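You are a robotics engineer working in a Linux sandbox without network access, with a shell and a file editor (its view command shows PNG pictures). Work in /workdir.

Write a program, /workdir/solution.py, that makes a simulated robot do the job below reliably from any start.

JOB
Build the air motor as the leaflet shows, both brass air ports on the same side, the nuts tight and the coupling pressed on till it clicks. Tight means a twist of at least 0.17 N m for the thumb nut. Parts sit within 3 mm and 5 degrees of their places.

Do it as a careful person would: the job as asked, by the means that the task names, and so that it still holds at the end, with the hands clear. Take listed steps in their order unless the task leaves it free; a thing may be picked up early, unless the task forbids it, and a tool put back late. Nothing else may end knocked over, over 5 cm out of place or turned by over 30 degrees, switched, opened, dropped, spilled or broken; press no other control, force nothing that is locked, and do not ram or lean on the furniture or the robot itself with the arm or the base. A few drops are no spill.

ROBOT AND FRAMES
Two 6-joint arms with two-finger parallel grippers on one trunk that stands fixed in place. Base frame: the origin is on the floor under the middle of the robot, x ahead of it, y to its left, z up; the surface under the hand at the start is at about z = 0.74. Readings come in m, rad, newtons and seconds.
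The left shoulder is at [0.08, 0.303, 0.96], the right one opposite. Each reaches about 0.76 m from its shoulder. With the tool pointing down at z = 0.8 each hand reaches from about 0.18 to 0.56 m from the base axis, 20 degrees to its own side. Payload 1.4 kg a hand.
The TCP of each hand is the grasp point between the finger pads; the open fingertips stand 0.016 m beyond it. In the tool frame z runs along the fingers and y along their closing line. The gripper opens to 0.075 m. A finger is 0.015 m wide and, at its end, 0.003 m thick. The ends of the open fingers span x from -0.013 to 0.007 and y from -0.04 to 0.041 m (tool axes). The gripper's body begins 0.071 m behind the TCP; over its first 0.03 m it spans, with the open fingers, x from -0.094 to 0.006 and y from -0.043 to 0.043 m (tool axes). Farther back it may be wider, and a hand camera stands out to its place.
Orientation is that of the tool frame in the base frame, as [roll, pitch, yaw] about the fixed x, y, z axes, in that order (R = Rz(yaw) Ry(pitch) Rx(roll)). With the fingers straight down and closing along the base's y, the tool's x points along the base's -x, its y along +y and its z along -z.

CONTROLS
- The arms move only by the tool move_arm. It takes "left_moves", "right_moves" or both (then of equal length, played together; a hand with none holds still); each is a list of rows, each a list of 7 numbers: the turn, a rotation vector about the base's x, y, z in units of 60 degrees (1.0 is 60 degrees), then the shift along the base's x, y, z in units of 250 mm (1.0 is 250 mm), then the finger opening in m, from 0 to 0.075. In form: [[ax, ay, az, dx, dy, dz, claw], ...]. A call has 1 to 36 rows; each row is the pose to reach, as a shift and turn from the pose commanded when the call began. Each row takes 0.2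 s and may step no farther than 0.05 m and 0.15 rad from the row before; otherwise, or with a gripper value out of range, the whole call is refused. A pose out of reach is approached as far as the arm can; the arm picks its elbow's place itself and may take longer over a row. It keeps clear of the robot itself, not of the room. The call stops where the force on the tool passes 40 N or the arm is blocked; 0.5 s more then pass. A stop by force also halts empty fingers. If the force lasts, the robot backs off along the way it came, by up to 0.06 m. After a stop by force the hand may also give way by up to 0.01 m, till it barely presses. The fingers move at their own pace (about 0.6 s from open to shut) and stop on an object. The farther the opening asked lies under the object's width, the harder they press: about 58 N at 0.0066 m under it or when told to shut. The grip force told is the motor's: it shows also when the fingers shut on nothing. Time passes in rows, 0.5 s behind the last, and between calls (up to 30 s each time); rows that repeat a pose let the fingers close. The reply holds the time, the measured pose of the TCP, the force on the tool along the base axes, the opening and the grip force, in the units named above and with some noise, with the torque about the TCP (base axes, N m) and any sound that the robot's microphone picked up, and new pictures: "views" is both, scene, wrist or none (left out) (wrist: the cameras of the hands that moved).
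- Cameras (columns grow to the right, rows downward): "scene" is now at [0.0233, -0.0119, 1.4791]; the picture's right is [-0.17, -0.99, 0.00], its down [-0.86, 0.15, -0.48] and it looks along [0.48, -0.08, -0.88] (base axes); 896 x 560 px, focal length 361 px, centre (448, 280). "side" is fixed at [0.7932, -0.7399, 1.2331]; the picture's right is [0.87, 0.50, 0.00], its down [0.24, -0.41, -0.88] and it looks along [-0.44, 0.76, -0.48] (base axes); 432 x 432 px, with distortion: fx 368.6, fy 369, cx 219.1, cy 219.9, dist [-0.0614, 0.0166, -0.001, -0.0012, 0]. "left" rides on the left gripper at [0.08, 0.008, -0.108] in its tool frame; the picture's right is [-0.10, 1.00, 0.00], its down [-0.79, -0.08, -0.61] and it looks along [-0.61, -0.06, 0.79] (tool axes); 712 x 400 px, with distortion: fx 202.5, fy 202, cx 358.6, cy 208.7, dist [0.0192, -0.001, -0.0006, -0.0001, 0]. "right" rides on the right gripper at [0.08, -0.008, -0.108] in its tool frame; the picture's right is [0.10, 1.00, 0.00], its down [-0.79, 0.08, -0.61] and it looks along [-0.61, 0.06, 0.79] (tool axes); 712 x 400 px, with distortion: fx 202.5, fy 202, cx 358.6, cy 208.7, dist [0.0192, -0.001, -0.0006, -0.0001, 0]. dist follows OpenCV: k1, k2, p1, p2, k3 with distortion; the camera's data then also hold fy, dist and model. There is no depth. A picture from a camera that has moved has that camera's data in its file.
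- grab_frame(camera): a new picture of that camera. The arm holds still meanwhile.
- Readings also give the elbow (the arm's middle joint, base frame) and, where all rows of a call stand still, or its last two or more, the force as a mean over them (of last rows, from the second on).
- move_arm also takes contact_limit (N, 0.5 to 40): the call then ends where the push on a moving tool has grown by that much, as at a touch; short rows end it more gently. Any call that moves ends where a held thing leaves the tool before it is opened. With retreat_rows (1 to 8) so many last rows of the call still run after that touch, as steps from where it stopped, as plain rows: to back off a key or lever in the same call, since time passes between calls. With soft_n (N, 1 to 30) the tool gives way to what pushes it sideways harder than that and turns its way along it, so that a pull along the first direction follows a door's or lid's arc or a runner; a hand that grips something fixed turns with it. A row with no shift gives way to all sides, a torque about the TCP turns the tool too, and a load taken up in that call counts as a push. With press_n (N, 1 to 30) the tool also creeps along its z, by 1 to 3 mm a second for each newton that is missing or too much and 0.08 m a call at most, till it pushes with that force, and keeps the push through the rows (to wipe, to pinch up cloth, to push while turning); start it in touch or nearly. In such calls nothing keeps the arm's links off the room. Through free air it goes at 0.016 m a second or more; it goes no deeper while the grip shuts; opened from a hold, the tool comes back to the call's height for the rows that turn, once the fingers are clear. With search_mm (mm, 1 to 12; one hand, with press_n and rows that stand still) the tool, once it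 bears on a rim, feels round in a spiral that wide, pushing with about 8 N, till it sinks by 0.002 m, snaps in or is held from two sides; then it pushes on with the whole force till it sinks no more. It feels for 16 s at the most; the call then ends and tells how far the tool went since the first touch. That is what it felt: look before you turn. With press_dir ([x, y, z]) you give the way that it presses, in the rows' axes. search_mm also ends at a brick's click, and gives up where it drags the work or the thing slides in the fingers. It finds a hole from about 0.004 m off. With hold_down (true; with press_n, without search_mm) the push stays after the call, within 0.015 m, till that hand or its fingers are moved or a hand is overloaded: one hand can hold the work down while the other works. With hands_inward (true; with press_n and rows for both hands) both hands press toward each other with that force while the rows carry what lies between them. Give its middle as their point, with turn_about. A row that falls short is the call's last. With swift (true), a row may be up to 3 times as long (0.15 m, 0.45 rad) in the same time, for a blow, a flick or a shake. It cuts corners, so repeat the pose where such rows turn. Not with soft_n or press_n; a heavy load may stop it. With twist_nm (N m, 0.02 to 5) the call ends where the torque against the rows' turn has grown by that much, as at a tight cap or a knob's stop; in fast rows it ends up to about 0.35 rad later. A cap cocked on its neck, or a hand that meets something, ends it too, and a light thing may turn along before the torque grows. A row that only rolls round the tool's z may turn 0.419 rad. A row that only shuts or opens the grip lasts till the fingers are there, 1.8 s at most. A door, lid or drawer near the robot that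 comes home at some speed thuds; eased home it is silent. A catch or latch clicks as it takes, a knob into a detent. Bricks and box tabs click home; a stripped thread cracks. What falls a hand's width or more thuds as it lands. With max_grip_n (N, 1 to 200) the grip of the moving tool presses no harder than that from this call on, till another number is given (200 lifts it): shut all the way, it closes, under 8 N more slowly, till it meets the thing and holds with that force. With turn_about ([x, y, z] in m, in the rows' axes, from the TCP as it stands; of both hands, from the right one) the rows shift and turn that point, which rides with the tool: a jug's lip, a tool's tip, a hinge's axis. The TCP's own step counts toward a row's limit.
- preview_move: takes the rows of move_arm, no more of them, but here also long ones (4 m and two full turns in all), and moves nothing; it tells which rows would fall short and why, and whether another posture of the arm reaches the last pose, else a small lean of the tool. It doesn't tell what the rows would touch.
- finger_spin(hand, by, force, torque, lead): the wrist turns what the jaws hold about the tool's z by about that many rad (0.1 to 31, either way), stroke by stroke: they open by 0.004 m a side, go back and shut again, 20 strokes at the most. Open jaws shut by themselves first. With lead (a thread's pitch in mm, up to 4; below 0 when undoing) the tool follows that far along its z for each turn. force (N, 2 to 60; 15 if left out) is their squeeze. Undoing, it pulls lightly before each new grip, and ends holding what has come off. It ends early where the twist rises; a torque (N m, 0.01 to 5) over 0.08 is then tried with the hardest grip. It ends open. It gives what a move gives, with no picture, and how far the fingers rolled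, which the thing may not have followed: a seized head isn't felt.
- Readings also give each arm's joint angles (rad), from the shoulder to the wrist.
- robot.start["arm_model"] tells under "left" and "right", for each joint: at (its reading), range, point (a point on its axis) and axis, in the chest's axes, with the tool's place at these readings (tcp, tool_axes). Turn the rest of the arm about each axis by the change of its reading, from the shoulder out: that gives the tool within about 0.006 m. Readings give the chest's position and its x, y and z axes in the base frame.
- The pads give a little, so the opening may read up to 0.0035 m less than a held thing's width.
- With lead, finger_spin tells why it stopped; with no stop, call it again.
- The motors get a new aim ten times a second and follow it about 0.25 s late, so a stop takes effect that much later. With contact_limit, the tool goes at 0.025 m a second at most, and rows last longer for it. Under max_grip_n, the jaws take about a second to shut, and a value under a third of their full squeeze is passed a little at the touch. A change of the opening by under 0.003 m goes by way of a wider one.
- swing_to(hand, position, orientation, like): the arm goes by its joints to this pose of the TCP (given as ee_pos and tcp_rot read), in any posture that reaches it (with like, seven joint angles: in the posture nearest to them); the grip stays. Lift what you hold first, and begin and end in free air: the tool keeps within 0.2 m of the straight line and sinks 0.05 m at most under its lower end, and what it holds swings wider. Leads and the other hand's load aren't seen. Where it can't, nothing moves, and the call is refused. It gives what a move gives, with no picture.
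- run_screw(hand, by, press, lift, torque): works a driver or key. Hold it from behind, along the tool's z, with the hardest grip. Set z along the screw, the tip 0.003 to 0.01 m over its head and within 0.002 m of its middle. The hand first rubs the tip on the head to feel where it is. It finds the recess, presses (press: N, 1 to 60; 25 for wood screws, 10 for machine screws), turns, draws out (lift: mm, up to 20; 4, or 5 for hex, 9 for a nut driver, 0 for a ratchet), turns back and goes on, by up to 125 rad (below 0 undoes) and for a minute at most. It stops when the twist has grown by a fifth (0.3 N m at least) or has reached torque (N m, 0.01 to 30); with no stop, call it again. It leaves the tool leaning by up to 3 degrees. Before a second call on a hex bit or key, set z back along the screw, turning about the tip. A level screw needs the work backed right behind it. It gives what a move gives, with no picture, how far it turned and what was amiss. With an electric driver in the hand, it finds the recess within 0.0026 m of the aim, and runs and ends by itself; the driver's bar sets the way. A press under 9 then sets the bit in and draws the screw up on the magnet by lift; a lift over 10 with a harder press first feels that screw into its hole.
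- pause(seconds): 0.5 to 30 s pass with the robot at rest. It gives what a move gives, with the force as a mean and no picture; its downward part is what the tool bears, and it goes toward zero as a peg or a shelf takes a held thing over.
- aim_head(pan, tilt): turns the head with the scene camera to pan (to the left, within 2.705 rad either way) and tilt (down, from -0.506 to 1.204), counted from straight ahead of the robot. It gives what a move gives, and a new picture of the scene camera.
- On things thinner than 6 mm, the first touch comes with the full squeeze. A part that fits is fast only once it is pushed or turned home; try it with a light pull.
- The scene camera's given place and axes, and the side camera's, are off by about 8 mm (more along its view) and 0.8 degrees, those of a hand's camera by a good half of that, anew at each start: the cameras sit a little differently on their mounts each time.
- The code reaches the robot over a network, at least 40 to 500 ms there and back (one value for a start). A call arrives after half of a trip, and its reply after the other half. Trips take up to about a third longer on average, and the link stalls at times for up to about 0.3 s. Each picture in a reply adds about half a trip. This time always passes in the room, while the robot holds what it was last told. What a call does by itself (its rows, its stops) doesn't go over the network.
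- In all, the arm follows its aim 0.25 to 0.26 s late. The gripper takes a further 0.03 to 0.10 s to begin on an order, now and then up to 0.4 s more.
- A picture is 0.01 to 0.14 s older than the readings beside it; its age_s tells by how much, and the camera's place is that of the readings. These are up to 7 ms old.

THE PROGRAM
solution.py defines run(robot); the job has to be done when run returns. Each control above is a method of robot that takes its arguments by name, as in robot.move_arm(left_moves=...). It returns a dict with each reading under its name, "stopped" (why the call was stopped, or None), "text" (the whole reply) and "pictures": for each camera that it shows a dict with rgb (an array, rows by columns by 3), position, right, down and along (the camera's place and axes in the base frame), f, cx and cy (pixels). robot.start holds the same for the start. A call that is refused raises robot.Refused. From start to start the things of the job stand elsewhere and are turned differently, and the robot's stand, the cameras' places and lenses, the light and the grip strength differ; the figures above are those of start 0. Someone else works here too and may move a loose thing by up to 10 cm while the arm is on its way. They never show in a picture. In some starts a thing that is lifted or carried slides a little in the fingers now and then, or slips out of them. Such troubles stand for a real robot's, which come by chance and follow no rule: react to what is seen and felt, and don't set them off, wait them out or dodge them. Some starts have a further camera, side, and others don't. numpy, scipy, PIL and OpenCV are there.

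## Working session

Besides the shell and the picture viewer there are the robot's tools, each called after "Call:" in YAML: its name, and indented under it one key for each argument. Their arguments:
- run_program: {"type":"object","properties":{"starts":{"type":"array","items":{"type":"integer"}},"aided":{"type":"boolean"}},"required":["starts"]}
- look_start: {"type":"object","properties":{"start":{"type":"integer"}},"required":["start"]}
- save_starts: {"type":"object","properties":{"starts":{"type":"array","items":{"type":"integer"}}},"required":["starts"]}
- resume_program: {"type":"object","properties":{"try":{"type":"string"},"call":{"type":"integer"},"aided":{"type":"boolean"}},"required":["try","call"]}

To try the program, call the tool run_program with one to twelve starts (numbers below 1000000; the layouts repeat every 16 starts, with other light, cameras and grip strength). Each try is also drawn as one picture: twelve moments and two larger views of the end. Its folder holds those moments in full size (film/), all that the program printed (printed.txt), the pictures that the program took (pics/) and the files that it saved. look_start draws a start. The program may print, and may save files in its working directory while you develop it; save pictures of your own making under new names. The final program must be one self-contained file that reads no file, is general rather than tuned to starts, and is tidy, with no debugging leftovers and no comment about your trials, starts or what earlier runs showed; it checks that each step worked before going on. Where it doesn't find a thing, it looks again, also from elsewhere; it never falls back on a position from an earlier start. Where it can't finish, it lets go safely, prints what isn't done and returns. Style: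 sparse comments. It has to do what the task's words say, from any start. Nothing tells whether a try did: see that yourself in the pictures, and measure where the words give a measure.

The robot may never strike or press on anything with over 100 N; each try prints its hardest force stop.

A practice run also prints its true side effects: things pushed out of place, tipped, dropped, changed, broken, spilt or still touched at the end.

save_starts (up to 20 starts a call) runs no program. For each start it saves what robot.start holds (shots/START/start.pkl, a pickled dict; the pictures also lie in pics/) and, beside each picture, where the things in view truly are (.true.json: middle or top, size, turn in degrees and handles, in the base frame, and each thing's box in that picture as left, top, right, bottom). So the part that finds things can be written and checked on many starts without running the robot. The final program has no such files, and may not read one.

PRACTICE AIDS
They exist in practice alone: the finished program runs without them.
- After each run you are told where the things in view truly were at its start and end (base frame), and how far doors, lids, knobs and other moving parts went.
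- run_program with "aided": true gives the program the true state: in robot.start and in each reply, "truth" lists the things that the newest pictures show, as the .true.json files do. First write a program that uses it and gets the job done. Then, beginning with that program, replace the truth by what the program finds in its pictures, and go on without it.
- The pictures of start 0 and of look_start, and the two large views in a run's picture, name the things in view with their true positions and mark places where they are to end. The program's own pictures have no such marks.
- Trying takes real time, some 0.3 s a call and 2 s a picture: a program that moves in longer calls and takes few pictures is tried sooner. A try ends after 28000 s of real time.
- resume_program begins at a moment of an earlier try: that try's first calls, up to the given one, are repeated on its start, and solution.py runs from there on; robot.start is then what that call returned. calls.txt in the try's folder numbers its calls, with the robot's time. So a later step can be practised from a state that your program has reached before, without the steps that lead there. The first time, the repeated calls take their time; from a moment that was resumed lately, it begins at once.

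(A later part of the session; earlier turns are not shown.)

```bash
cd /workdir && ls -la . src dev && wc -l src/*.py dev/*.py && cat src/a_geom.py src/b_shapes.py
```

```text
.:
total 108
drwxr-xr-x 11 agent agent  4096 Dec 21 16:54 .
drwxr-xr-x 22 root  root   4096 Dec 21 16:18 ..
drwxr-xr-x  2 agent agent  4096 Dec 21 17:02 __pycache__
drwxr-xr-x  2 agent agent  4096 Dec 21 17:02 dev
drwxr-xr-x  2 agent agent  4096 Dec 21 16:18 pics
drwxr-xr-x  9 agent agent  4096 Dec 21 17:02 runs
drwxr-xr-x 18 agent agent  4096 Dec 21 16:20 shots
-rw-r--r--  1 agent agent 64012 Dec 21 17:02 solution.py
drwxr-xr-x  2 agent agent  4096 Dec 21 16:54 src
drwxr-xr-x  2 agent agent  4096 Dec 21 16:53 src_old0
drwxr-xr-x  3 agent agent  4096 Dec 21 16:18 start0
drwxr-xr-x  2 agent agent  4096 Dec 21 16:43 w

dev:
total 132
drwxr-xr-x  2 agent agent 4096 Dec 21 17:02 .
drwxr-xr-x 11 agent agent 4096 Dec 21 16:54 ..
-rw-r--r--  1 agent agent 3859 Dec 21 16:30 ba0.py
-rw-r--r--  1 agent agent 3902 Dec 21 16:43 ba1.py
-rw-r--r--  1 agent agent 2002 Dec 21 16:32 col0.py
-rw-r--r--  1 agent agent  269 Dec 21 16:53 common.py
-rw-r--r--  1 agent agent 1157 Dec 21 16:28 crops.py
-rw-r--r--  1 agent agent 1743 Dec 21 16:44 err1.py
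-rw-r--r--  1 agent agent 1986 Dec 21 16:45 err2.py
-rw-r--r--  1 agent agent 1527 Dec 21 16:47 err3.py
-rw-r--r--  1 agent agent 1497 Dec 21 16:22 ex1.py
-rw-r--r--  1 agent agent 1264 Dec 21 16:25 ex2.py
-rw-r--r--  1 agent agent 1225 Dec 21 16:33 ex3.py
-rw-r--r--  1 agent agent 5360 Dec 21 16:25 exlib.py
-rw-r--r--  1 agent agent  996 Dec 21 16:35 fing0.py
-rw-r--r--  1 agent agent 2911 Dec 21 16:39 fing1.py
-rw-r--r--  1 agent agent 3425 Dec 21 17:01 hook.py
-rw-r--r--  1 agent agent 1351 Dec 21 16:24 kin0.py
-rwxr-xr-x  1 agent agent  193 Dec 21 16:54 mk.sh
-rw-r--r--  1 agent agent 2211 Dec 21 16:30 models0.py
-rw-r--r--  1 agent agent  955 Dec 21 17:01 mont.py
-rw-r--r--  1 agent agent 2353 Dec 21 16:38 parts_dim.py
-rw-r--r--  1 agent agent 1156 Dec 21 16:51 rect.py
-rw-r--r--  1 agent agent 3164 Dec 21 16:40 slam0.py
-rw-r--r--  1 agent agent 1470 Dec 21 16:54 t1.py
-rw-r--r--  1 agent agent  862 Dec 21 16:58 t2.py
-rw-r--r--  1 agent agent  938 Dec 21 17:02 t3.py
-rw-r--r--  1 agent agent 2743 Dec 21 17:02 tlib.py
-rw-r--r--  1 agent agent 1651 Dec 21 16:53 util.py
-rw-r--r--  1 agent agent 8359 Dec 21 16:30 vis0.py

src:
total 72
drwxr-xr-x  2 agent agent  4096 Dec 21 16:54 .
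drwxr-xr-x 11 agent agent  4096 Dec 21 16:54 ..
-rw-r--r--  1 agent agent  4536 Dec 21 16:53 a_geom.py
-rw-r--r--  1 agent agent 12248 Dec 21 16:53 b_shapes.py
-rw-r--r--  1 agent agent 12100 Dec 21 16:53 c_vision.py
-rw-r--r--  1 agent agent  3667 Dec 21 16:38 d_filter.py
-rw-r--r--  1 agent agent  7673 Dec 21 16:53 e_scene.py
-rw-r--r--  1 agent agent  8420 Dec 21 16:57 f_arm.py
-rw-r--r--  1 agent agent  3628 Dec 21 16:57 g_grasp.py
-rw-r--r--  1 agent agent  2959 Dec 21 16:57 h_job.py
   169 src/a_geom.py
   220 src/b_shapes.py
   215 src/c_vision.py
   103 src/d_filter.py
   164 src/e_scene.py
   177 src/f_arm.py
    70 src/g_grasp.py
    73 src/h_job.py
    63 dev/ba0.py
    53 dev/ba1.py
    38 dev/col0.py
     5 dev/common.py
    18 dev/crops.py
    31 dev/err1.py
    27 dev/err2.py
    24 dev/err3.py
    37 dev/ex1.py
    20 dev/ex2.py
    26 dev/ex3.py
    99 dev/exlib.py
    17 dev/fing0.py
    42 dev/fing1.py
    53 dev/hook.py
    27 dev/kin0.py
    22 dev/models0.py
    13 dev/mont.py
    22 dev/parts_dim.py
    16 dev/rect.py
    42 dev/slam0.py
    23 dev/t1.py
    14 dev/t2.py
    12 dev/t3.py
    43 dev/tlib.py
    31 dev/util.py
   136 dev/vis0.py
  2145 total
"""Builds the air motor with two arms.

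Every part is a small edge model. One Kalman filter holds the errors of both arms, the camera mounts
and the poses of all parts, and is corrected by fitting the models to the pictures.
"""
import cv2
import numpy as np
from scipy.spatial import ConvexHull
from scipy.spatial.transform import Rotation

MM = 1e-3
DEG = np.pi / 180
TABLE = 0.74
UP = np.array([0.0, 0.0, 1.0])
DOWN = np.diag([-1.0, 1.0, -1.0])


# ---------------------------------------------------------------- poses

def rot(v):
    return cv2.Rodrigues(np.asarray(v, float))[0]


def rotvec(R):
    v = np.array([R[2, 1] - R[1, 2], R[0, 2] - R[2, 0], R[1, 0] - R[0, 1]]) / 2
    c = (np.trace(R) - 1) / 2
    return v / np.sinc(np.arctan2(norm(v), c) / np.pi) if c > -0.9 else Rotation.from_matrix(R).as_rotvec()


def rx(a):
    return rot([a, 0, 0])


def ry(a):
    return rot([0, a, 0])


def rz(a):
    return rot([0, 0, a])


def pose(R=None, p=(0, 0, 0)):
    T = np.eye(4)
    T[:3, 3] = p
    if R is not None:
        T[:3, :3] = R
    return T


def inv(T):
    return pose(T[:3, :3].T, -T[:3, :3].T @ T[:3, 3])


def apply(T, P):
    return np.asarray(P) @ T[:3, :3].T + T[:3, 3]


def shifted(T, d):
    return pose(T[:3, :3], T[:3, 3] + d)


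def nudge(T, d):
    return T @ pose(rot(d[3:]), d[:3])


def twist(A, B):
    D = inv(A) @ B
    return np.r_[D[:3, 3], rotvec(D[:3, :3])]


def blend(A, B, t):
    return nudge(A, t * twist(A, B))


def adjoint(T):
    A = np.zeros((6, 6))
    A[:3, :3] = A[3:, 3:] = T[:3, :3]
    A[:3, 3:] = np.cross(T[:3, 3], T[:3, :3].T).T
    return A


def norm(v):
    return np.linalg.norm(v, axis=-1)


def unit(v):
    return v / np.maximum(norm(v), 1e-12)[..., None]


def wrap(a, period=2 * np.pi):
    return (a + period / 2) % period - period / 2


def heading(T):
    return np.arctan2(T[1, 0], T[0, 0])


def lean(T):
    return np.arccos(np.clip(T[2, 2], -1, 1))


def ramp(x, lo, hi):
    return np.clip((x - lo) / (hi - lo), 0, 1)


def spread(mm, deg):
    """Standard deviations of a pose; each argument is one number or three."""
    return np.r_[np.broadcast_to(mm, 3) * MM, np.broadcast_to(deg, 3) * DEG]


# ---------------------------------------------------------------- arm kinematics

SHOULDER = {"left": np.array([0.06, 0.3, 0.96]), "right": np.array([0.06, -0.3, 0.96])}
UPPER, FORE, WRIST, HAND = 0.264, np.array([0.245, 0, 0.06]), 0.074, np.array([0.044, 0, 0.1663])
CRANK = np.arctan2(FORE[2], FORE[0])
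Q_MIN = np.array([-2.5, -1.536, CRANK + 0.12, -1.536, -1.536, -2.059])
Q_MAX = np.array([2.5, 2.059, 3.054, 1.536, 1.536, 2.059])


def chain(side, q):
    """Tool pose, and a point on and the direction of each joint axis."""
    A = rz(q[0])
    shoulder = SHOULDER[side] + 0.02 * A[:, 0]
    elbow = shoulder + A @ ry(q[1]) @ [0, 0, UPPER]
    wrist = elbow + A @ ry(q[1] + q[2] - np.pi / 2) @ FORE
    B = A @ ry(q[1] + q[2] + q[3] - np.pi)
    centre = wrist - WRIST * B[:, 2]
    R = B @ rx(q[4]) @ rz(q[5]) @ DOWN
    points = np.array([SHOULDER[side], shoulder, elbow, wrist, centre, centre])
    axes = np.array([UP, A[:, 1], A[:, 1], A[:, 1], B[:, 0], -R[:, 2]])
    return pose(R, centre + R @ HAND), points, axes


def forward(side, q):
    return chain(side, q)[0]


def jacobian(side, q):
    T, points, axes = chain(side, q)
    return np.hstack([np.cross(axes, T[:3, 3] - points) @ T[:3, :3], axes @ T[:3, :3]]).T


def joints(side, T):
    """Joint angles for a tool pose, or None if it is too far away."""
    W = T[:3, 3] - T[:3, :3] @ HAND - SHOULDER[side]
    turn = np.arctan2(W[1], W[0])
    M = rz(-turn) @ T[:3, :3] @ DOWN
    pitch = np.arctan2(M[0, 2], M[2, 2])
    r, z = np.hypot(W[0], W[1]) - 0.02 + WRIST * np.sin(pitch), W[2] + WRIST * np.cos(pitch)
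    fore = np.hypot(FORE[0], FORE[2])
    c = (r * r + z * z - UPPER ** 2 - fore ** 2) / (2 * UPPER * fore)
    if abs(c) > 1:
        return None
    bend = np.arccos(c)
    lift = np.arctan2(r, z) - np.arctan2(fore * np.sin(bend), UPPER + fore * c)
    return np.array([turn, lift, bend + CRANK, pitch + np.pi - lift - bend - CRANK,
                     -np.arcsin(np.clip(M[1, 2], -1, 1)), np.arctan2(M[1, 0], M[1, 1])])


def slack(q):
    """How far the nearest joint is from its end; negative if out of reach."""
    return -1.0 if q is None else min((q - Q_MIN).min(), (Q_MAX - q).min())


def tool_axes(yaw, tilt=0.0):
    """Fingers down, then leaning by tilt toward the heading yaw; they close across that heading."""
    return rz(yaw) @ ry(-tilt) @ DOWN


# ---------------------------------------------------------------- edge models (sizes in mm)

def hull(discs, step=1.2):
    """Evenly spaced points and normals on the convex hull of discs (x, y, r)."""
    d = np.array(discs, float)
    a = (np.arange(721) + 0.5) * np.pi / 360
    N = np.c_[np.cos(a), np.sin(a)]
    k = (N @ d[:, :2].T + d[:, 2]).argmax(1)
    P = d[k, :2] + N * d[k, 2:]
    s = np.r_[0, np.cumsum(norm(np.diff(P, axis=0)))]
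    n = max(12, int(s[-1] / step))
    t = (np.arange(n) + 0.5) * s[-1] / n
    P, N = (np.c_[np.interp(t, s, A[:, 0]), np.interp(t, s, A[:, 1])] for A in (P, N))
    return P, unit(N)


def disc(r, x=0, y=0):
    return [(x, y, r)]


def box(x0, x1, y0, y1, r=0.2):
    return [(x, y, r) for x in (x0 + r, x1 - r) for y in (y0 + r, y1 - r)]


class Solid:
    def blocks(self, P, eye):
        """Which of the lines from the points P to the eye pass through this solid."""
        d = eye - P
        length = norm(d)
        d = d / length[:, None] + 1e-9
        a, b = (self.low - P) / d, (self.high - P) / d
        t0 = np.maximum(np.minimum(a, b).max(1), 0.8 * MM)
        t1 = np.minimum(np.maximum(a, b).min(1), length - 0.03)
        hit = t1 > t0
        if hit.any():
            t0, t1 = t0[hit, None], t1[hit, None]
            t = t0 + (t1 - t0) * np.linspace(0, 1, int((t1 - t0).max() / (1.5 * MM)) + 2)
            hit[hit] = self.inside(P[hit, None] + d[hit, None] * t[..., None]).any(1)
        return hit


class Shape(Solid):
    """Upright prisms (outline, bottom, top, edge radius) less holes, with painted rings and upright edges."""
    CELL = 0.25
    QUADRANTS = np.array([(-1, -1), (-1, 1), (1, -1), (1, 1)])

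    def __init__(self, colour, solids, holes=(), rings=(), creases=(), lumps=(), period=0.0, step=1.2):
        self.colour, self.solids, self.period = colour, solids, period
        filled = [*solids, *lumps]
        rim = np.vstack([hull(p[0])[0] for p in filled])
        self.levels = np.unique([z for p in (*filled, *holes) for z in p[1:3]])
        self.low = np.r_[rim.min(0) - 1.5, self.levels[0]] * MM
        self.high = np.r_[rim.max(0) + 1.5, self.levels[-1]] * MM
        self.height, self.radius = self.high[2], norm(rim).max() * MM
        self.middle = np.array([0, 0, np.mean(max(solids, key=lambda p: p[0][0][2])[1:3]) * MM])
        self.span = np.hypot(self.radius, max(self.middle[2], self.height - self.middle[2]))
        nx, ny = ((self.high - self.low)[:2] / MM / self.CELL).astype(int) + 1
        self.grid = np.zeros((len(self.levels) + 1, ny, nx), np.uint8)
        for value, group in ((1, filled), (0, holes)):
            for discs, z0, z1, _ in group:
                polygon = np.round((hull(discs, 0.3)[0] - self.low[:2] / MM) / self.CELL * 16).astype(np.int32)
                for i in np.nonzero((self.levels[:-1] >= z0) & (self.levels[1:] <= z1))[0]:
                    cv2.fillPoly(self.grid[i + 1], [polygon], value, shift=4)
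        self.core = np.array([cv2.erode(g, np.ones((3, 3), np.uint8)) for g in self.grid])
        self.blobs = [np.array([[x, y, z] for x, y in hull(p[0], 4)[0] for z in p[1:3]]) * MM for p in solids]
        self.skin = np.vstack([self.surface(*p[:3], 2.6 * step) for p in filled]) * MM
        self.corners = self.skin[ConvexHull(self.skin).vertices]

        # Rows: point, normals of the two faces, edge radius, kind (0 hollow, 1 proud, 2 painted).
        rows = []
        for discs, z0, z1, radius in (*solids, *holes):
            P, N = hull(discs, step)
            N = np.c_[N, np.zeros(len(P))]
            for z in (z0, z1):
                X = np.c_[P, np.full(len(P), z)]
                full = np.array([self.inside((X + 0.5 * a * N + 0.3 * b * UP) * MM, self.grid)
                                 for a, b in self.QUADRANTS]).T
                count, away = full.sum(1), -(full @ self.QUADRANTS)
                rows.append(np.c_[X * MM, N * away[:, :1], UP * away[:, 1:], (count == 1) * radius * MM,
                                  count == 1][count % 2 == 1])
        for discs, z in rings:
            rows.append([[x * MM, y * MM, z * MM, *n, 0, *UP, 0, 2] for (x, y), n in zip(*hull(discs, step))])
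        for (x, y), z0, z1, a, b in creases:
            rows.append([[x * MM, y * MM, z * MM, *a, 0, *b, 0, 0.3 * MM, 1] for z in np.arange(z0 + 1, z1, 2.4)])
        self.rims = np.vstack(rows)

    @staticmethod
    def surface(discs, z0, z1, step):
        rim = hull(discs, step)[0]
        middle = rim.mean(0)
        wall = [np.c_[rim, np.full(len(rim), z)] for z in np.linspace(z0, z1, int((z1 - z0) / (1.5 * step)) + 2)]
        top = [np.c_[middle + k * (rim[::2] - middle), np.full(len(rim[::2]), z1)] for k in (0.35, 0.7)]
        return np.vstack(wall + top)

    def inside(self, P, grid=None):
        grid = self.core if grid is None else grid
        ix, iy = (np.clip(((P[..., k] - self.low[k]) / (MM * self.CELL) + 0.5).astype(int), 0, grid.shape[2 - k] - 1)
                  for k in (0, 1))
        return grid[np.searchsorted(self.levels, P[..., 2] / MM), iy, ix] > 0

    def edges(self, eye):
        """Rows of point, tangent, outward normal and weight for the edges that face the eye."""
        X, A, B, radius, kind = np.split(self.rims, [3, 6, 9, 10], axis=1)
        a, b = (((eye - X) * N).sum(1, keepdims=True) for N in (A, B))
        contour = (kind == 1) & (a * b < 0)
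        facing = np.where(kind == 1, (a > 0) | (b > 0), (b > 0) & ((a > 0) | (kind == 2)))
        out = unit(np.where(contour, A * np.abs(b) + B * np.abs(a), A + B))
        weight = facing * np.where(contour | (kind == 2), 1, np.where(kind == 1, 0.35, 0.15))
        rows = [np.hstack([X + radius * (out - A - B), np.cross(A, B), out, weight, X + 0.1 * MM * out])]
        for discs, z0, z1, _ in self.solids:
            d = np.array(discs, float)
            e = eye[:2] / MM - d[:, :2]
            if (norm(e) < d[:, 2] + 2).any():
                continue
            z = np.linspace(z0 + 1, z1 - 1, max(2, round((z1 - z0) / 1.7)))
            for sign in (-1, 1):
                angle = np.arctan2(e[:, 1], e[:, 0]) + sign * np.arccos(d[:, 2] / norm(e))
                k = (sign * wrap(angle - angle[0])).argmax() if len(d) == 1 else self.outermost(d, angle, eye)
                n = np.array([np.cos(angle[k]), np.sin(angle[k]), 0])
                Q = (np.r_[d[k, :2], 0] + d[k, 2] * n + np.outer(z, UP)) * MM
                real = self.inside(Q - 0.4 * MM * n, self.grid) & ~self.inside(Q + 0.5 * MM * n, self.grid)
                rows.append(np.c_[Q, np.tile(np.r_[UP, n], (len(z), 1)), real, Q + 0.1 * MM * n])
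        rows = np.vstack(rows)
        return rows[rows[:, 9] > 0]

    @staticmethod
    def outermost(discs, angle, eye):
        N = np.c_[np.cos(angle), np.sin(angle)]
        return (N @ discs[:, :2].T + discs[:, 2] - (N @ eye[:2] / MM)[:, None]).max(1).argmin()


def block(xs, ys, zs):
    return [(x, y, z) for x in xs for y in ys for z in zs]


class Gripper(Solid):
    """The hand in its tool frame. Finger points are (x, distance from the pad's plane, z)."""
    INNER = np.array([(6, 0, 16), (-5.8, 0.1, 15.8), (-23.9, 0.3, -6), (-49.3, 2.3, -35), (-70, 3, -58)]) * MM
    OUTER = np.array([(6, 2.9, 16), (7.2, 7, -12.2), (8.8, 18.4, -43.6), (7, 27, -58)]) * MM
    SECTIONS = [block((-6, 6), (0, 3), [16]), block((-29, 7.2), (0, 7), [-12]), block((-52, 8.5), (1, 17), [-38]),
                block((-74, 8.5), (2, 27), [-58]), block((-90, 8.5), (2, 27), [-70])]
    FINGER = [np.array(a + b) * MM for a, b in zip(SECTIONS, SECTIONS[1:])]
    BODY = [np.array(b) * MM for b in (block((-94, 7), (-48, 48), (-66, -101)), block((-84, -4), (-40, 40), (-101, -215)),
                                       block((63, 97), (-25, 25), (-93, -130)), block((0, 70), (-16, 16), (-108, -135)))]
    FACES = [np.unique(ConvexHull(piece).equations.round(6), axis=0) for piece in FINGER + BODY]
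    colour, middle, span = None, np.array([-0.04, 0, -0.07]), 0.13
    low, high = np.array([-0.097, -0.07, -0.17]), np.array([0.012, 0.07, 0.018])

    def __init__(self):
        self.gap = 0.075

    @classmethod
    def pieces(cls, gap):
        return [(p + [0, gap / 2, 0]) * [1, s, 1] for p in cls.FINGER for s in (-1, 1)] + cls.BODY

    @classmethod
    def distance(cls, P, gap, fingers=True):
        """How near the points, given in the tool frame, come to the hand."""
        P = P[(np.abs(P - [0, 0, -0.1]) < [0.125, 0.095, 0.145]).all(1)]
        if not len(P):
            return 0.03
        Q = np.c_[P[:, 0], np.abs(P[:, 1]) - gap / 2, P[:, 2]]
        return min(0.03, *(((Q if i < len(cls.FINGER) else P) @ f[:, :3].T + f[:, 3]).max(1).min()
                           for i, f in enumerate(cls.FACES) if fingers or i >= len(cls.FINGER)))

    def inside(self, P):
        x, y, z = P[..., 0], np.abs(P[..., 1]) - self.gap / 2, P[..., 2]
        back = np.interp(-z, -self.INNER[1:, 2], self.INNER[1:, 0])
        front, thick = (np.interp(-z, -self.OUTER[:, 2], self.OUTER[:, k]) for k in (0, 1))
        finger = (z < 0.017) & (x > back - MM) & (x < front + MM) & (y > -0.8 * MM) & (y < thick + MM)
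        body = (z < -0.056) & (y < np.maximum(0.029, 0.047 - self.gap / 2)) & ((z > -0.105) | (y < 0.035 - self.gap / 2))
        return finger | body

    def edges(self, eye):
        rows = []
        for sign in (-1, 1):
            for line, out in ((self.INNER, -1), (self.OUTER, 1), (np.array([self.INNER[0], self.OUTER[0]]), 0)):
                line = line * [1, sign, 1] + [0, sign * self.gap / 2, 0]
                normal = np.array([0, sign * out, 1 - abs(out)])
                if out < 0 and sign * eye[1] > self.gap / 2 - 0.006:
                    continue
                for a, b in zip(line, line[1:]):
                    for t in np.linspace(0.15, 0.85, int(np.clip(norm(b - a) / (1.5 * MM), 2, 10))):
                        p = a + t * (b - a)
                        if p[2] > (-0.045 if out > 0 else -0.022):
                            rows.append([*p, *unit(b - a), *normal, 1 if out else 3, *p])
        return np.array(rows)


def rotor_shape():
    ways = [np.array(u) for u in ((1, 0), (0, 1), (-1, 0), (0, -1))]
    slots = [box(7, 20, -1.8, 1.8), box(-20, -7, -1.8, 1.8), box(-1.8, 1.8, 7, 20), box(-1.8, 1.8, -20, -7)]
    creases = [(17.9 * u + 1.8 * s * u[::-1], 9, 48.2, u, -s * u[::-1]) for u in ways for s in (-1, 1)]
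    return Shape("metal", [(disc(4.9), 0, 9, 0.8), (disc(18), 9, 48.2, 0.5), (disc(4.9), 48.2, 77.2, 1)],
                 [(s, 9, 48.2, 0.3) for s in slots], creases=creases, period=np.pi / 2)


LEMON = [(0, 0, 27), (32, 0, 8), (-32, 0, 8)]
STUDS = (-32, 32)
SHAPES = {
    "base": Shape("metal", [(LEMON, 0, 16, 0.6), *((disc(2.9, x), 16, 82, 0.8) for x in STUDS)],
                  [(disc(13.15), 8, 16, 0.5), (disc(6), 0, 8, 0.3)], lumps=[(box(-5, 5, -30, -26), 3, 13, 0)],
                  period=2 * np.pi),
    "cylinder": Shape("green", [(LEMON, 0, 40, 0.6)],
                      [(disc(20.6, 0, 2), 0, 40, 0.5), *((disc(3.45, x), 0, 40, 0.5) for x in STUDS)],
                      lumps=[(box(-6, 6, -30, -26), 14, 26, 0)], period=2 * np.pi),
    "plate": Shape("dark", [(LEMON, 0, 14, 0.6)],
                   [(disc(13.05), 6, 14, 0.5), (disc(5.7), 0, 6, 0.3), *((disc(3.65, x), 0, 14, 0.5) for x in STUDS)],
                   period=np.pi),
    "rotor": rotor_shape(),
    "nut": Shape("yellow", [(disc(6.9), 0, 14.2, 0.5), (disc(12.1), 14.2, 26, 0.6)], [(disc(3.1), 0, 26, 0.5)]),
    "coupling": Shape("blue", [(disc(10.9), 0, 24.4, 0.6), (disc(7.5), 24.4, 32, 0.6)]),
    "bearing": Shape("red", [(disc(12.8), 0, 8, 0.6)], [(disc(5.4), 0, 8, 0.6)], rings=[(disc(7.1), 8), (disc(11.9), 8)]),
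    "vane": Shape("orange", [(box(-5.45, 5.45, -1.5, 1.5, 0.4), 0, 39, 0.4)], period=np.pi),
    "vane rack": Shape("white", [(box(-20, 20, -86, 86, 0.5), 0, 6, 0.5), (box(-11, 11, -72, 72, 0.5), 6, 18, 0.3)],
                       step=2.5, period=np.pi),
    "bearing rack": Shape("white", [(box(-25, 25, -85, 85, 0.5), 0, 16, 0.5)], [(disc(6, 0, 55), 4, 16, 0.3)],
                          lumps=[(disc(r, 0, y), z0, z1, 0) for y in (-5, -55) for r, z0, z1 in ((6, 16, 26), (4, 26, 32))],
                          step=2.5, period=2 * np.pi),
}
```

```bash
cd /workdir && cat src/c_vision.py src/d_filter.py
```

```text
# ---------------------------------------------------------------- pictures

HUES = {"green": (-128, 30, 0.12), "yellow": (-78, 20, 0.22), "orange": (-40, 20, 0.2),
        "red": (-3, 20, 0.2), "blue": (127, 28, 0.36)}


class View:
    """One picture, taken by the camera frame `camera`."""

    def __init__(self, picture, camera):
        self.camera, self.rgb = camera, picture["rgb"]
        self.f = np.array([picture["f"], picture.get("fy", picture["f"])])
        self.c = np.array([picture["cx"], picture["cy"]]) - 0.4
        self.k = np.array(picture.get("dist", np.zeros(5)), float)
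        self.size = np.array(self.rgb.shape[1::-1])
        ycc = cv2.cvtColor(self.rgb, cv2.COLOR_RGB2YCrCb).astype(np.float32) * np.float32([1, 1.3, 1.3])
        self.image = cv2.GaussianBlur(ycc, (0, 0), 0.5)
        self.maps = {}

    def pixels(self, C):
        p = np.clip(C[..., :2] / np.maximum(C[..., 2:], 1e-3), -3, 3)
        x, y = p[..., 0], p[..., 1]
        r = x * x + y * y
        k1, k2, p1, p2, _ = self.k
        g = 1 + k1 * r + k2 * r * r
        return self.c + self.f * np.stack([x * g + 2 * p1 * x * y + p2 * (r + 2 * x * x),
                                           y * g + p1 * (r + 2 * y * y) + 2 * p2 * x * y], -1)

    def project(self, P):
        return self.pixels(apply(inv(self.camera.pose()), P))

    def within(self, uv, border=3):
        return (uv > border).all(-1) & (uv < self.size - 1 - border).all(-1)

    def on_plane(self, uv, z):
        """Where the rays of these pixels meet the level z."""
        uv = np.asarray(uv, float)
        ray = np.concatenate([(uv - self.c) / self.f, np.ones(uv.shape[:-1] + (1,))], -1)
        for _ in range(4):
            ray[..., :2] += (uv - self.pixels(ray)) / self.f
        T = self.camera.pose()
        ray = ray @ T[:3, :3].T
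        return T[:3, 3] + ray * ((z - T[2, 3]) / np.minimum(ray[..., 2:], -1e-3))

    def sample(self, image, uv, how=cv2.INTER_LINEAR):
        uv = np.atleast_2d(uv).astype(np.float32)
        return cv2.remap(image, uv[..., 0], uv[..., 1], how, borderMode=cv2.BORDER_REPLICATE)

    def colour(self, name):
        """How much each pixel looks like that material, judged against the bench's own colour."""
        if not self.maps:
            log = np.log(cv2.GaussianBlur(self.rgb.astype(np.float32), (0, 0), 0.6) + 10)
            tone = np.dstack([log[..., 0] - log[..., 1], log[..., 2] - log[..., 1], log[..., 1]])
            uv = np.mgrid[4:self.size[0]:6, 4:self.size[1]:6].reshape(2, -1).T
            P, t = self.on_plane(uv, TABLE), tone[uv[:, 1], uv[:, 0]]
            t = t[(P[:, 0] > 0.2) & (P[:, 0] < 0.75) & (np.abs(P[:, 1]) < 0.55) & (t[:, 2] > np.log(60))]
            t = t[(t[:, 1] - t[:, 0] < 0.6) & (t[:, 1] - t[:, 0] > np.quantile(t[:, 1] - t[:, 0], 0.7) - 0.08)] \
                if len(t) > 50 else t
            bench = np.median(t, 0) if len(t) > 50 else np.array([-0.1, 0.14, np.log(140)])
            a, b, light = np.moveaxis(tone - bench.astype(np.float32), 2, 0)
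            self.tone = a, b, light
            hue, strength = np.degrees(np.arctan2(b + 0.13, a - 0.1)), np.hypot(b + 0.13, a - 0.1)
            for key, (middle, width, least) in HUES.items():
                self.maps[key] = (ramp(np.abs(wrap(hue - middle, 360)), width * 1.2, width * 0.7)
                                  * ramp(strength, least * 0.7, least * 1.3))
            plain = ramp(sum(self.maps.values()), 0.6, 0.1)
            grey = ramp(a - b, 0.06, 0.15) * plain
            self.maps["dark"] = ramp(light, -0.55, -0.85) * plain
            self.maps["white"] = grey * ramp(light, 0.08, 0.25)
            self.maps["metal"] = grey * (1 - self.maps["dark"]) * (1 - 0.7 * self.maps["white"])
        return self.maps[name].astype(np.float32)

    def responses(self):
        """Edge strength for eight directions of the edge's normal, blurred for the coarse search."""
        if not hasattr(self, "oriented"):
            image = cv2.GaussianBlur(self.image, (0, 0), 0.7)
            gx, gy = cv2.Sobel(image, -1, 1, 0, scale=1 / 8), cv2.Sobel(image, -1, 0, 1, scale=1 / 8)
            xx, xy, yy = ((u * v) @ np.ones(3, np.float32) for u, v in ((gx, gx), (gx, gy), (gy, gy)))
            maps = []
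            for a in np.arange(8) * np.pi / 4:
                m = np.maximum(np.float32(np.cos(a)) * (xx - yy) + np.float32(2 * np.sin(a)) * xy, 0) / (xx + yy + 9)
                m = m * m
                maps.append(cv2.GaussianBlur(m - 0.5 * cv2.blur(m, (13, 13)), (0, 0), 0.9))
            self.oriented = np.pad(np.array(maps), ((0, 0), (PAD, PAD), (PAD, PAD)))
        return self.oriented

    def edges_near(self, uv, normal, sigma):
        """Offset along the normal, and strength, of the likeliest edge at each point."""
        reach = np.ceil(2.5 * sigma + 1)
        t = np.arange(-reach - 0.5, reach + 0.51, 0.5)
        line, along = uv[:, None] + normal[:, None] * t[:, None], (normal[:, ::-1] * [1, -1])[:, None]
        profile = sum(self.sample(self.image, line + k * along, cv2.INTER_CUBIC) for k in (-0.8, 0, 0.8)) / 3
        g = norm(profile[:, 2:] - profile[:, :-2])
        t, mid = t[2:-2], g[:, 1:-1]
        score = ((mid >= g[:, :-2]) & (mid > g[:, 2:])) * np.sqrt(mid) * np.exp(-0.5 * (t / sigma) ** 2)
        k, i = score.argmax(1), np.arange(len(uv))
        a, b, c = g[i, k], g[i, k + 1], g[i, k + 2]
        offset = t[k] + np.clip(0.25 * (a - c) / np.minimum(a - 2 * b + c, -1e-6), -0.3, 0.3)
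        return offset, np.where(score.max(1) > 0, b, 0)


PAD = 64


class Outline:
    """The edge points of a body that one view shows, with the body's expected pose rel in that view."""

    def __init__(self, view, body, others, where=None):
        self.view, self.body, shape = view, body, body.shape
        camera, T = view.camera.pose(), body.pose() if where is None else where
        self.rel, eye = inv(camera) @ T, apply(inv(T), camera[:3, 3])
        e = shape.edges(eye)
        if isinstance(shape, Shape):
            e = e[~shape.blocks(e[:, 10:], eye)]
        total = e[:, 9].sum() + 1e-9
        C = apply(self.rel, e[:, :3])
        e = e[(C[:, 2] > 0.02) & view.within(view.pixels(C))]
        for other in others:
            if other is not body and len(e):
                U = inv(other.pose()) @ T
                a, b = apply(U, shape.middle) - other.shape.middle, apply(U, eye) - other.shape.middle
                nearest = a + (b - a) * np.clip(a @ (a - b) / ((b - a) @ (b - a)), 0, 1)
                if norm(nearest) < shape.span + other.shape.span:
                    e = e[~other.shape.blocks(apply(U, e[:, 10:]), apply(U, eye))]
        self.P, self.tangent, self.out, self.weight = e[:, :3], e[:, 3:6], e[:, 6:9], e[:, 9]
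        self.seen = self.weight.sum() / total
        self.size = self.linear(self.rel)[3].sum() if len(e) else 0

    def linear(self, rel):
        """Pixels, edge normals, their change with the body's pose, and weights."""
        C = apply(rel, self.P)
        uv = self.view.pixels(C)
        D = (self.view.pixels(C[:, None] + 1e-5 * rel[:3, :3].T) - uv[:, None]) / 1e-5
        t = np.einsum("nji,nj->ni", D, self.tangent)
        normal = unit(t[:, ::-1] * [1, -1])
        g = np.einsum("nji,ni->nj", D, normal)
        sign = np.where((g * self.out).sum(1) < 0, -1, 1)[:, None]
        weight = self.weight * np.minimum(1, norm(t) * 0.8 * MM) * self.view.within(uv)
        return uv, normal * sign, np.c_[g, np.cross(self.P, g)] * sign, weight

    def measure(self, rel, sigma):
        """Information matrix and vector on the pose at rel, and the share of edges found there."""
        uv, normal, J, weight = self.linear(rel)
        offset, strength = self.view.edges_near(uv, normal, sigma)
        clear = strength ** 2 / (strength ** 2 + 20)
        share = (weight * clear / (1 + (offset / 0.9) ** 4)).sum() / (weight.sum() + 1e-9)
        w = weight * clear / (1 + (offset / (0.6 * sigma)) ** 2) ** 1.5 / 0.8 ** 2
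        # Blur makes a thing look a little fatter or thinner; that unknown is taken out.
        J = np.c_[J, self.weight >= 1]
        H, b = J.T @ (J * w[:, None]), J.T @ (w * offset)
        k = H[:6, 6] / (H[6, 6] + 1 / 0.2 ** 2)
        return H[:6, :6] - np.outer(k, H[6, :6]), b[:6] - k * b[6], share

    def settle(self, rel, prior, sigmas):
        """The best pose near rel, given the inverse covariance around the expected pose."""
        for sigma in sigmas:
            H, b, share = self.measure(rel, sigma)
            rel = nudge(rel, np.linalg.solve(H + prior, b - prior @ twist(self.rel, rel)))
        return rel, share

    def tint(self, rel, reach=0):
        """How well the body's colour fills its outline, for each shift up to reach pixels."""
        shape = self.body.shape
        if shape.colour is None:
            return np.zeros((2 * reach + 1, 2 * reach + 1), np.float32)
        polygons = [self.view.pixels(apply(rel, blob)) for blob in shape.blobs]
        uv = np.vstack(polygons)
        lo = np.clip(uv.min(0) - 6, 0, self.view.size - 2).astype(int)
        hi = np.clip(uv.max(0) + 7, lo + 1, self.view.size).astype(int)
        mask = np.zeros((hi - lo)[::-1], np.uint8)
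        for p in polygons:
            cv2.fillConvexPoly(mask, cv2.convexHull(np.round((p - lo) * 8).astype(np.int32)), 1, shift=3)
        ring = cv2.dilate(mask, np.ones((9, 9), np.uint8)) - cv2.dilate(mask, np.ones((3, 3), np.uint8))
        kernel = mask / (mask.sum() + 1.0) - 0.7 * ring / (ring.sum() + 1.0)
        area = np.pad(self.view.colour(shape.colour), reach)[lo[1]:hi[1] + 2 * reach, lo[0]:hi[0] + 2 * reach]
        return cv2.matchTemplate(area, kernel.astype(np.float32), cv2.TM_CCORR)

    def search(self, cov, keep=3):
        """Likely poses within the covariance, as (score, pose), by sliding the outline over the picture."""
        uv, normal, J, weight = self.linear(self.rel)
        centre = np.average(self.P, 0, weight + 1e-9)
        at = self.view.pixels(apply(self.rel, centre))
        G = np.array([self.view.pixels(apply(nudge(self.rel, d), centre)) - at for d in np.eye(6) * 1e-5]).T / 1e-5
        S = G @ cov @ G.T + 0.3 * np.eye(2)
        K = cov @ G.T @ np.linalg.inv(S)
        root = np.linalg.cholesky(cov - K @ G @ cov + 1e-12 * np.eye(6))
        size, ways = np.linalg.eigh((J @ root).T @ (J @ root * weight[:, None]) / (weight.sum() + 1e-9))
        steps = [np.linspace(-2, 2, 2 * n + 1) * (n > 0)
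                 for n in np.minimum(np.sqrt(np.maximum(size, 0)) * 2 / 1.6, [0, 0, 0, 1, 2, 5]).astype(int)]
        trials = np.array(np.meshgrid(*steps)).reshape(6, -1).T
        trials = trials[np.argsort(norm(trials))[:45]]
        reach = int(np.clip(3 * np.sqrt(np.linalg.eigvalsh(S)[1]), 2, PAD - 1))
        shifts = np.moveaxis(np.mgrid[-reach:reach + 1, -reach:reach + 1][::-1], 0, 2)
        ground = 0.5 * self.tint(self.rel, reach) - 0.012 * np.einsum("...i,ij,...j", shifts, np.linalg.inv(S), shifts)
        pick = np.searchsorted(np.cumsum(weight), (np.arange(110) + 0.5) / 110 * weight.sum())
        pick = np.minimum(pick, len(weight) - 1)
        ways_of = np.round(np.arctan2(normal[pick, 1], normal[pick, 0]) / (np.pi / 8)).astype(int) % 8
        maps, found = self.view.responses(), []
        for trial in trials:
            d = root @ ways @ trial
            p = self.view.pixels(apply(nudge(self.rel, d), self.P[pick]))
            p = np.round(np.clip(p, 0, self.view.size - 1)).astype(int) + PAD - reach
            score = sum(maps[k, y:y + 2 * reach + 1, x:x + 2 * reach + 1] for k, (x, y) in zip(ways_of, p))
            score = 1.6 * score / len(pick) + ground - 0.008 * trial @ trial
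            i = np.unravel_index(score.argmax(), score.shape)
            found.append((score[i], d, shifts[i]))
        best = []
        for score, d, shift in sorted(found, key=lambda f: -f[0])[:keep]:
            move = K @ shift
            for _ in range(2):
                move += K @ (at + shift - self.view.pixels(apply(nudge(self.rel, d + move), centre)))
            best.append((score, nudge(self.rel, d + move)))
        return best


# ---------------------------------------------------------------- the filter

class Filter:
    """Covariance P over all unknowns; x is the correction that is not yet taken into them."""

    def __init__(self):
        self.x, self.P, self.frames = np.zeros(0), np.zeros((0, 0)), []

    def add(self, frame, sd):
        n = len(self.x)
        self.x = np.pad(self.x, (0, len(sd)))
        self.P = np.pad(self.P, (0, len(sd)))
        self.P[n:, n:] = np.diag(np.square(sd))
        self.frames.append(frame)
        return slice(n, n + len(sd))

    def solve(self, terms):
        """Sets x from terms (A, H, z) with H A x = z, and returns the covariance that would follow."""
        if not terms:
            self.x[:] = 0
            return self.P
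        A, z = np.vstack([t[0] for t in terms]), np.concatenate([t[2] for t in terms])
        HA = np.vstack([t[1] @ t[0] for t in terms])
        gain = self.P @ A.T @ np.linalg.inv(np.eye(len(z)) + HA @ self.P @ A.T)
        self.x = gain @ z
        P = self.P - gain @ HA @ self.P
        return (P + P.T) / 2

    def commit(self, terms):
        self.P = self.solve(terms)
        for frame in self.frames:
            frame.commit()
        self.x[:] = 0

    def between(self, a, b):
        """Pose of b in a's frame, and its change with the unknowns."""
        rel = inv(a.pose()) @ b.pose()
        return rel, b.jacobian() - adjoint(inv(rel)) @ a.jacobian()

    def constrain(self, a, b, error, sd):
        """Takes in that error(pose of b in a's frame) is zero, to within sd."""
        rel, A = self.between(a, b)
        e = np.atleast_1d(error(rel))
        D = np.array([np.atleast_1d(error(nudge(rel, d))) - e for d in np.eye(6) * 1e-6]).T / 1e-6
        H = np.diag(1 / np.square(np.broadcast_to(sd, e.shape)))
        self.commit([(D @ A, H, -H @ e)])


class Frame:
    """An uncertain pose relative to a parent frame."""

    def __init__(self, filt, parent, rel, sd, shape=None, name=""):
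        self.filter, self.parent, self.rel, self.shape, self.name = filt, parent, rel, shape, name
        self.i = filt.add(self, sd)

    def local(self):
        return nudge(self.rel, self.filter.x[self.i])

    def commit(self):
        self.rel = self.local()

    def pose(self):
        return self.local() if self.parent is None else self.parent.pose() @ self.local()

    def jacobian(self):
        J = np.zeros((6, len(self.filter.x)))
        if self.parent is not None:
            J = adjoint(inv(self.local())) @ self.parent.jacobian()
        J[:, self.i] += np.eye(6)
        return J

    def loosen(self, sd, axes=None):
        """Adds uncertainty, given in the body's own axes or in those of the world pose `axes`."""
        A = np.eye(6) if axes is None else adjoint(inv(self.pose()) @ axes)
        self.filter.P[self.i, self.i] += A @ np.diag(np.square(sd)) @ A.T

    def reset(self, parent, rel, sd):
        self.parent, self.rel = parent, rel
        self.filter.P[self.i] = self.filter.P[:, self.i] = 0
        self.loosen(sd)

    def attach(self, parent):
        """Hands the frame to another parent without moving it."""
        rel, A = self.filter.between(parent, self)
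        P = self.filter.P
        P[self.i] = A @ P
        P[:, self.i] = P @ A.T
        self.parent, self.rel = parent, rel


def rigid(T):
    u, _, v = np.linalg.svd(T[:3, :3])
    return pose(u @ v, T[:3, 3])


def told_pose(picture):
    return rigid(pose(np.array([picture[k] for k in ("right", "down", "along")]).T, picture["position"]))


def read_pose(reply, side):
    return pose(Rotation.from_euler("xyz", reply[side + "_tcp_rot"]).as_matrix(), reply[side + "_ee_pos"])
```

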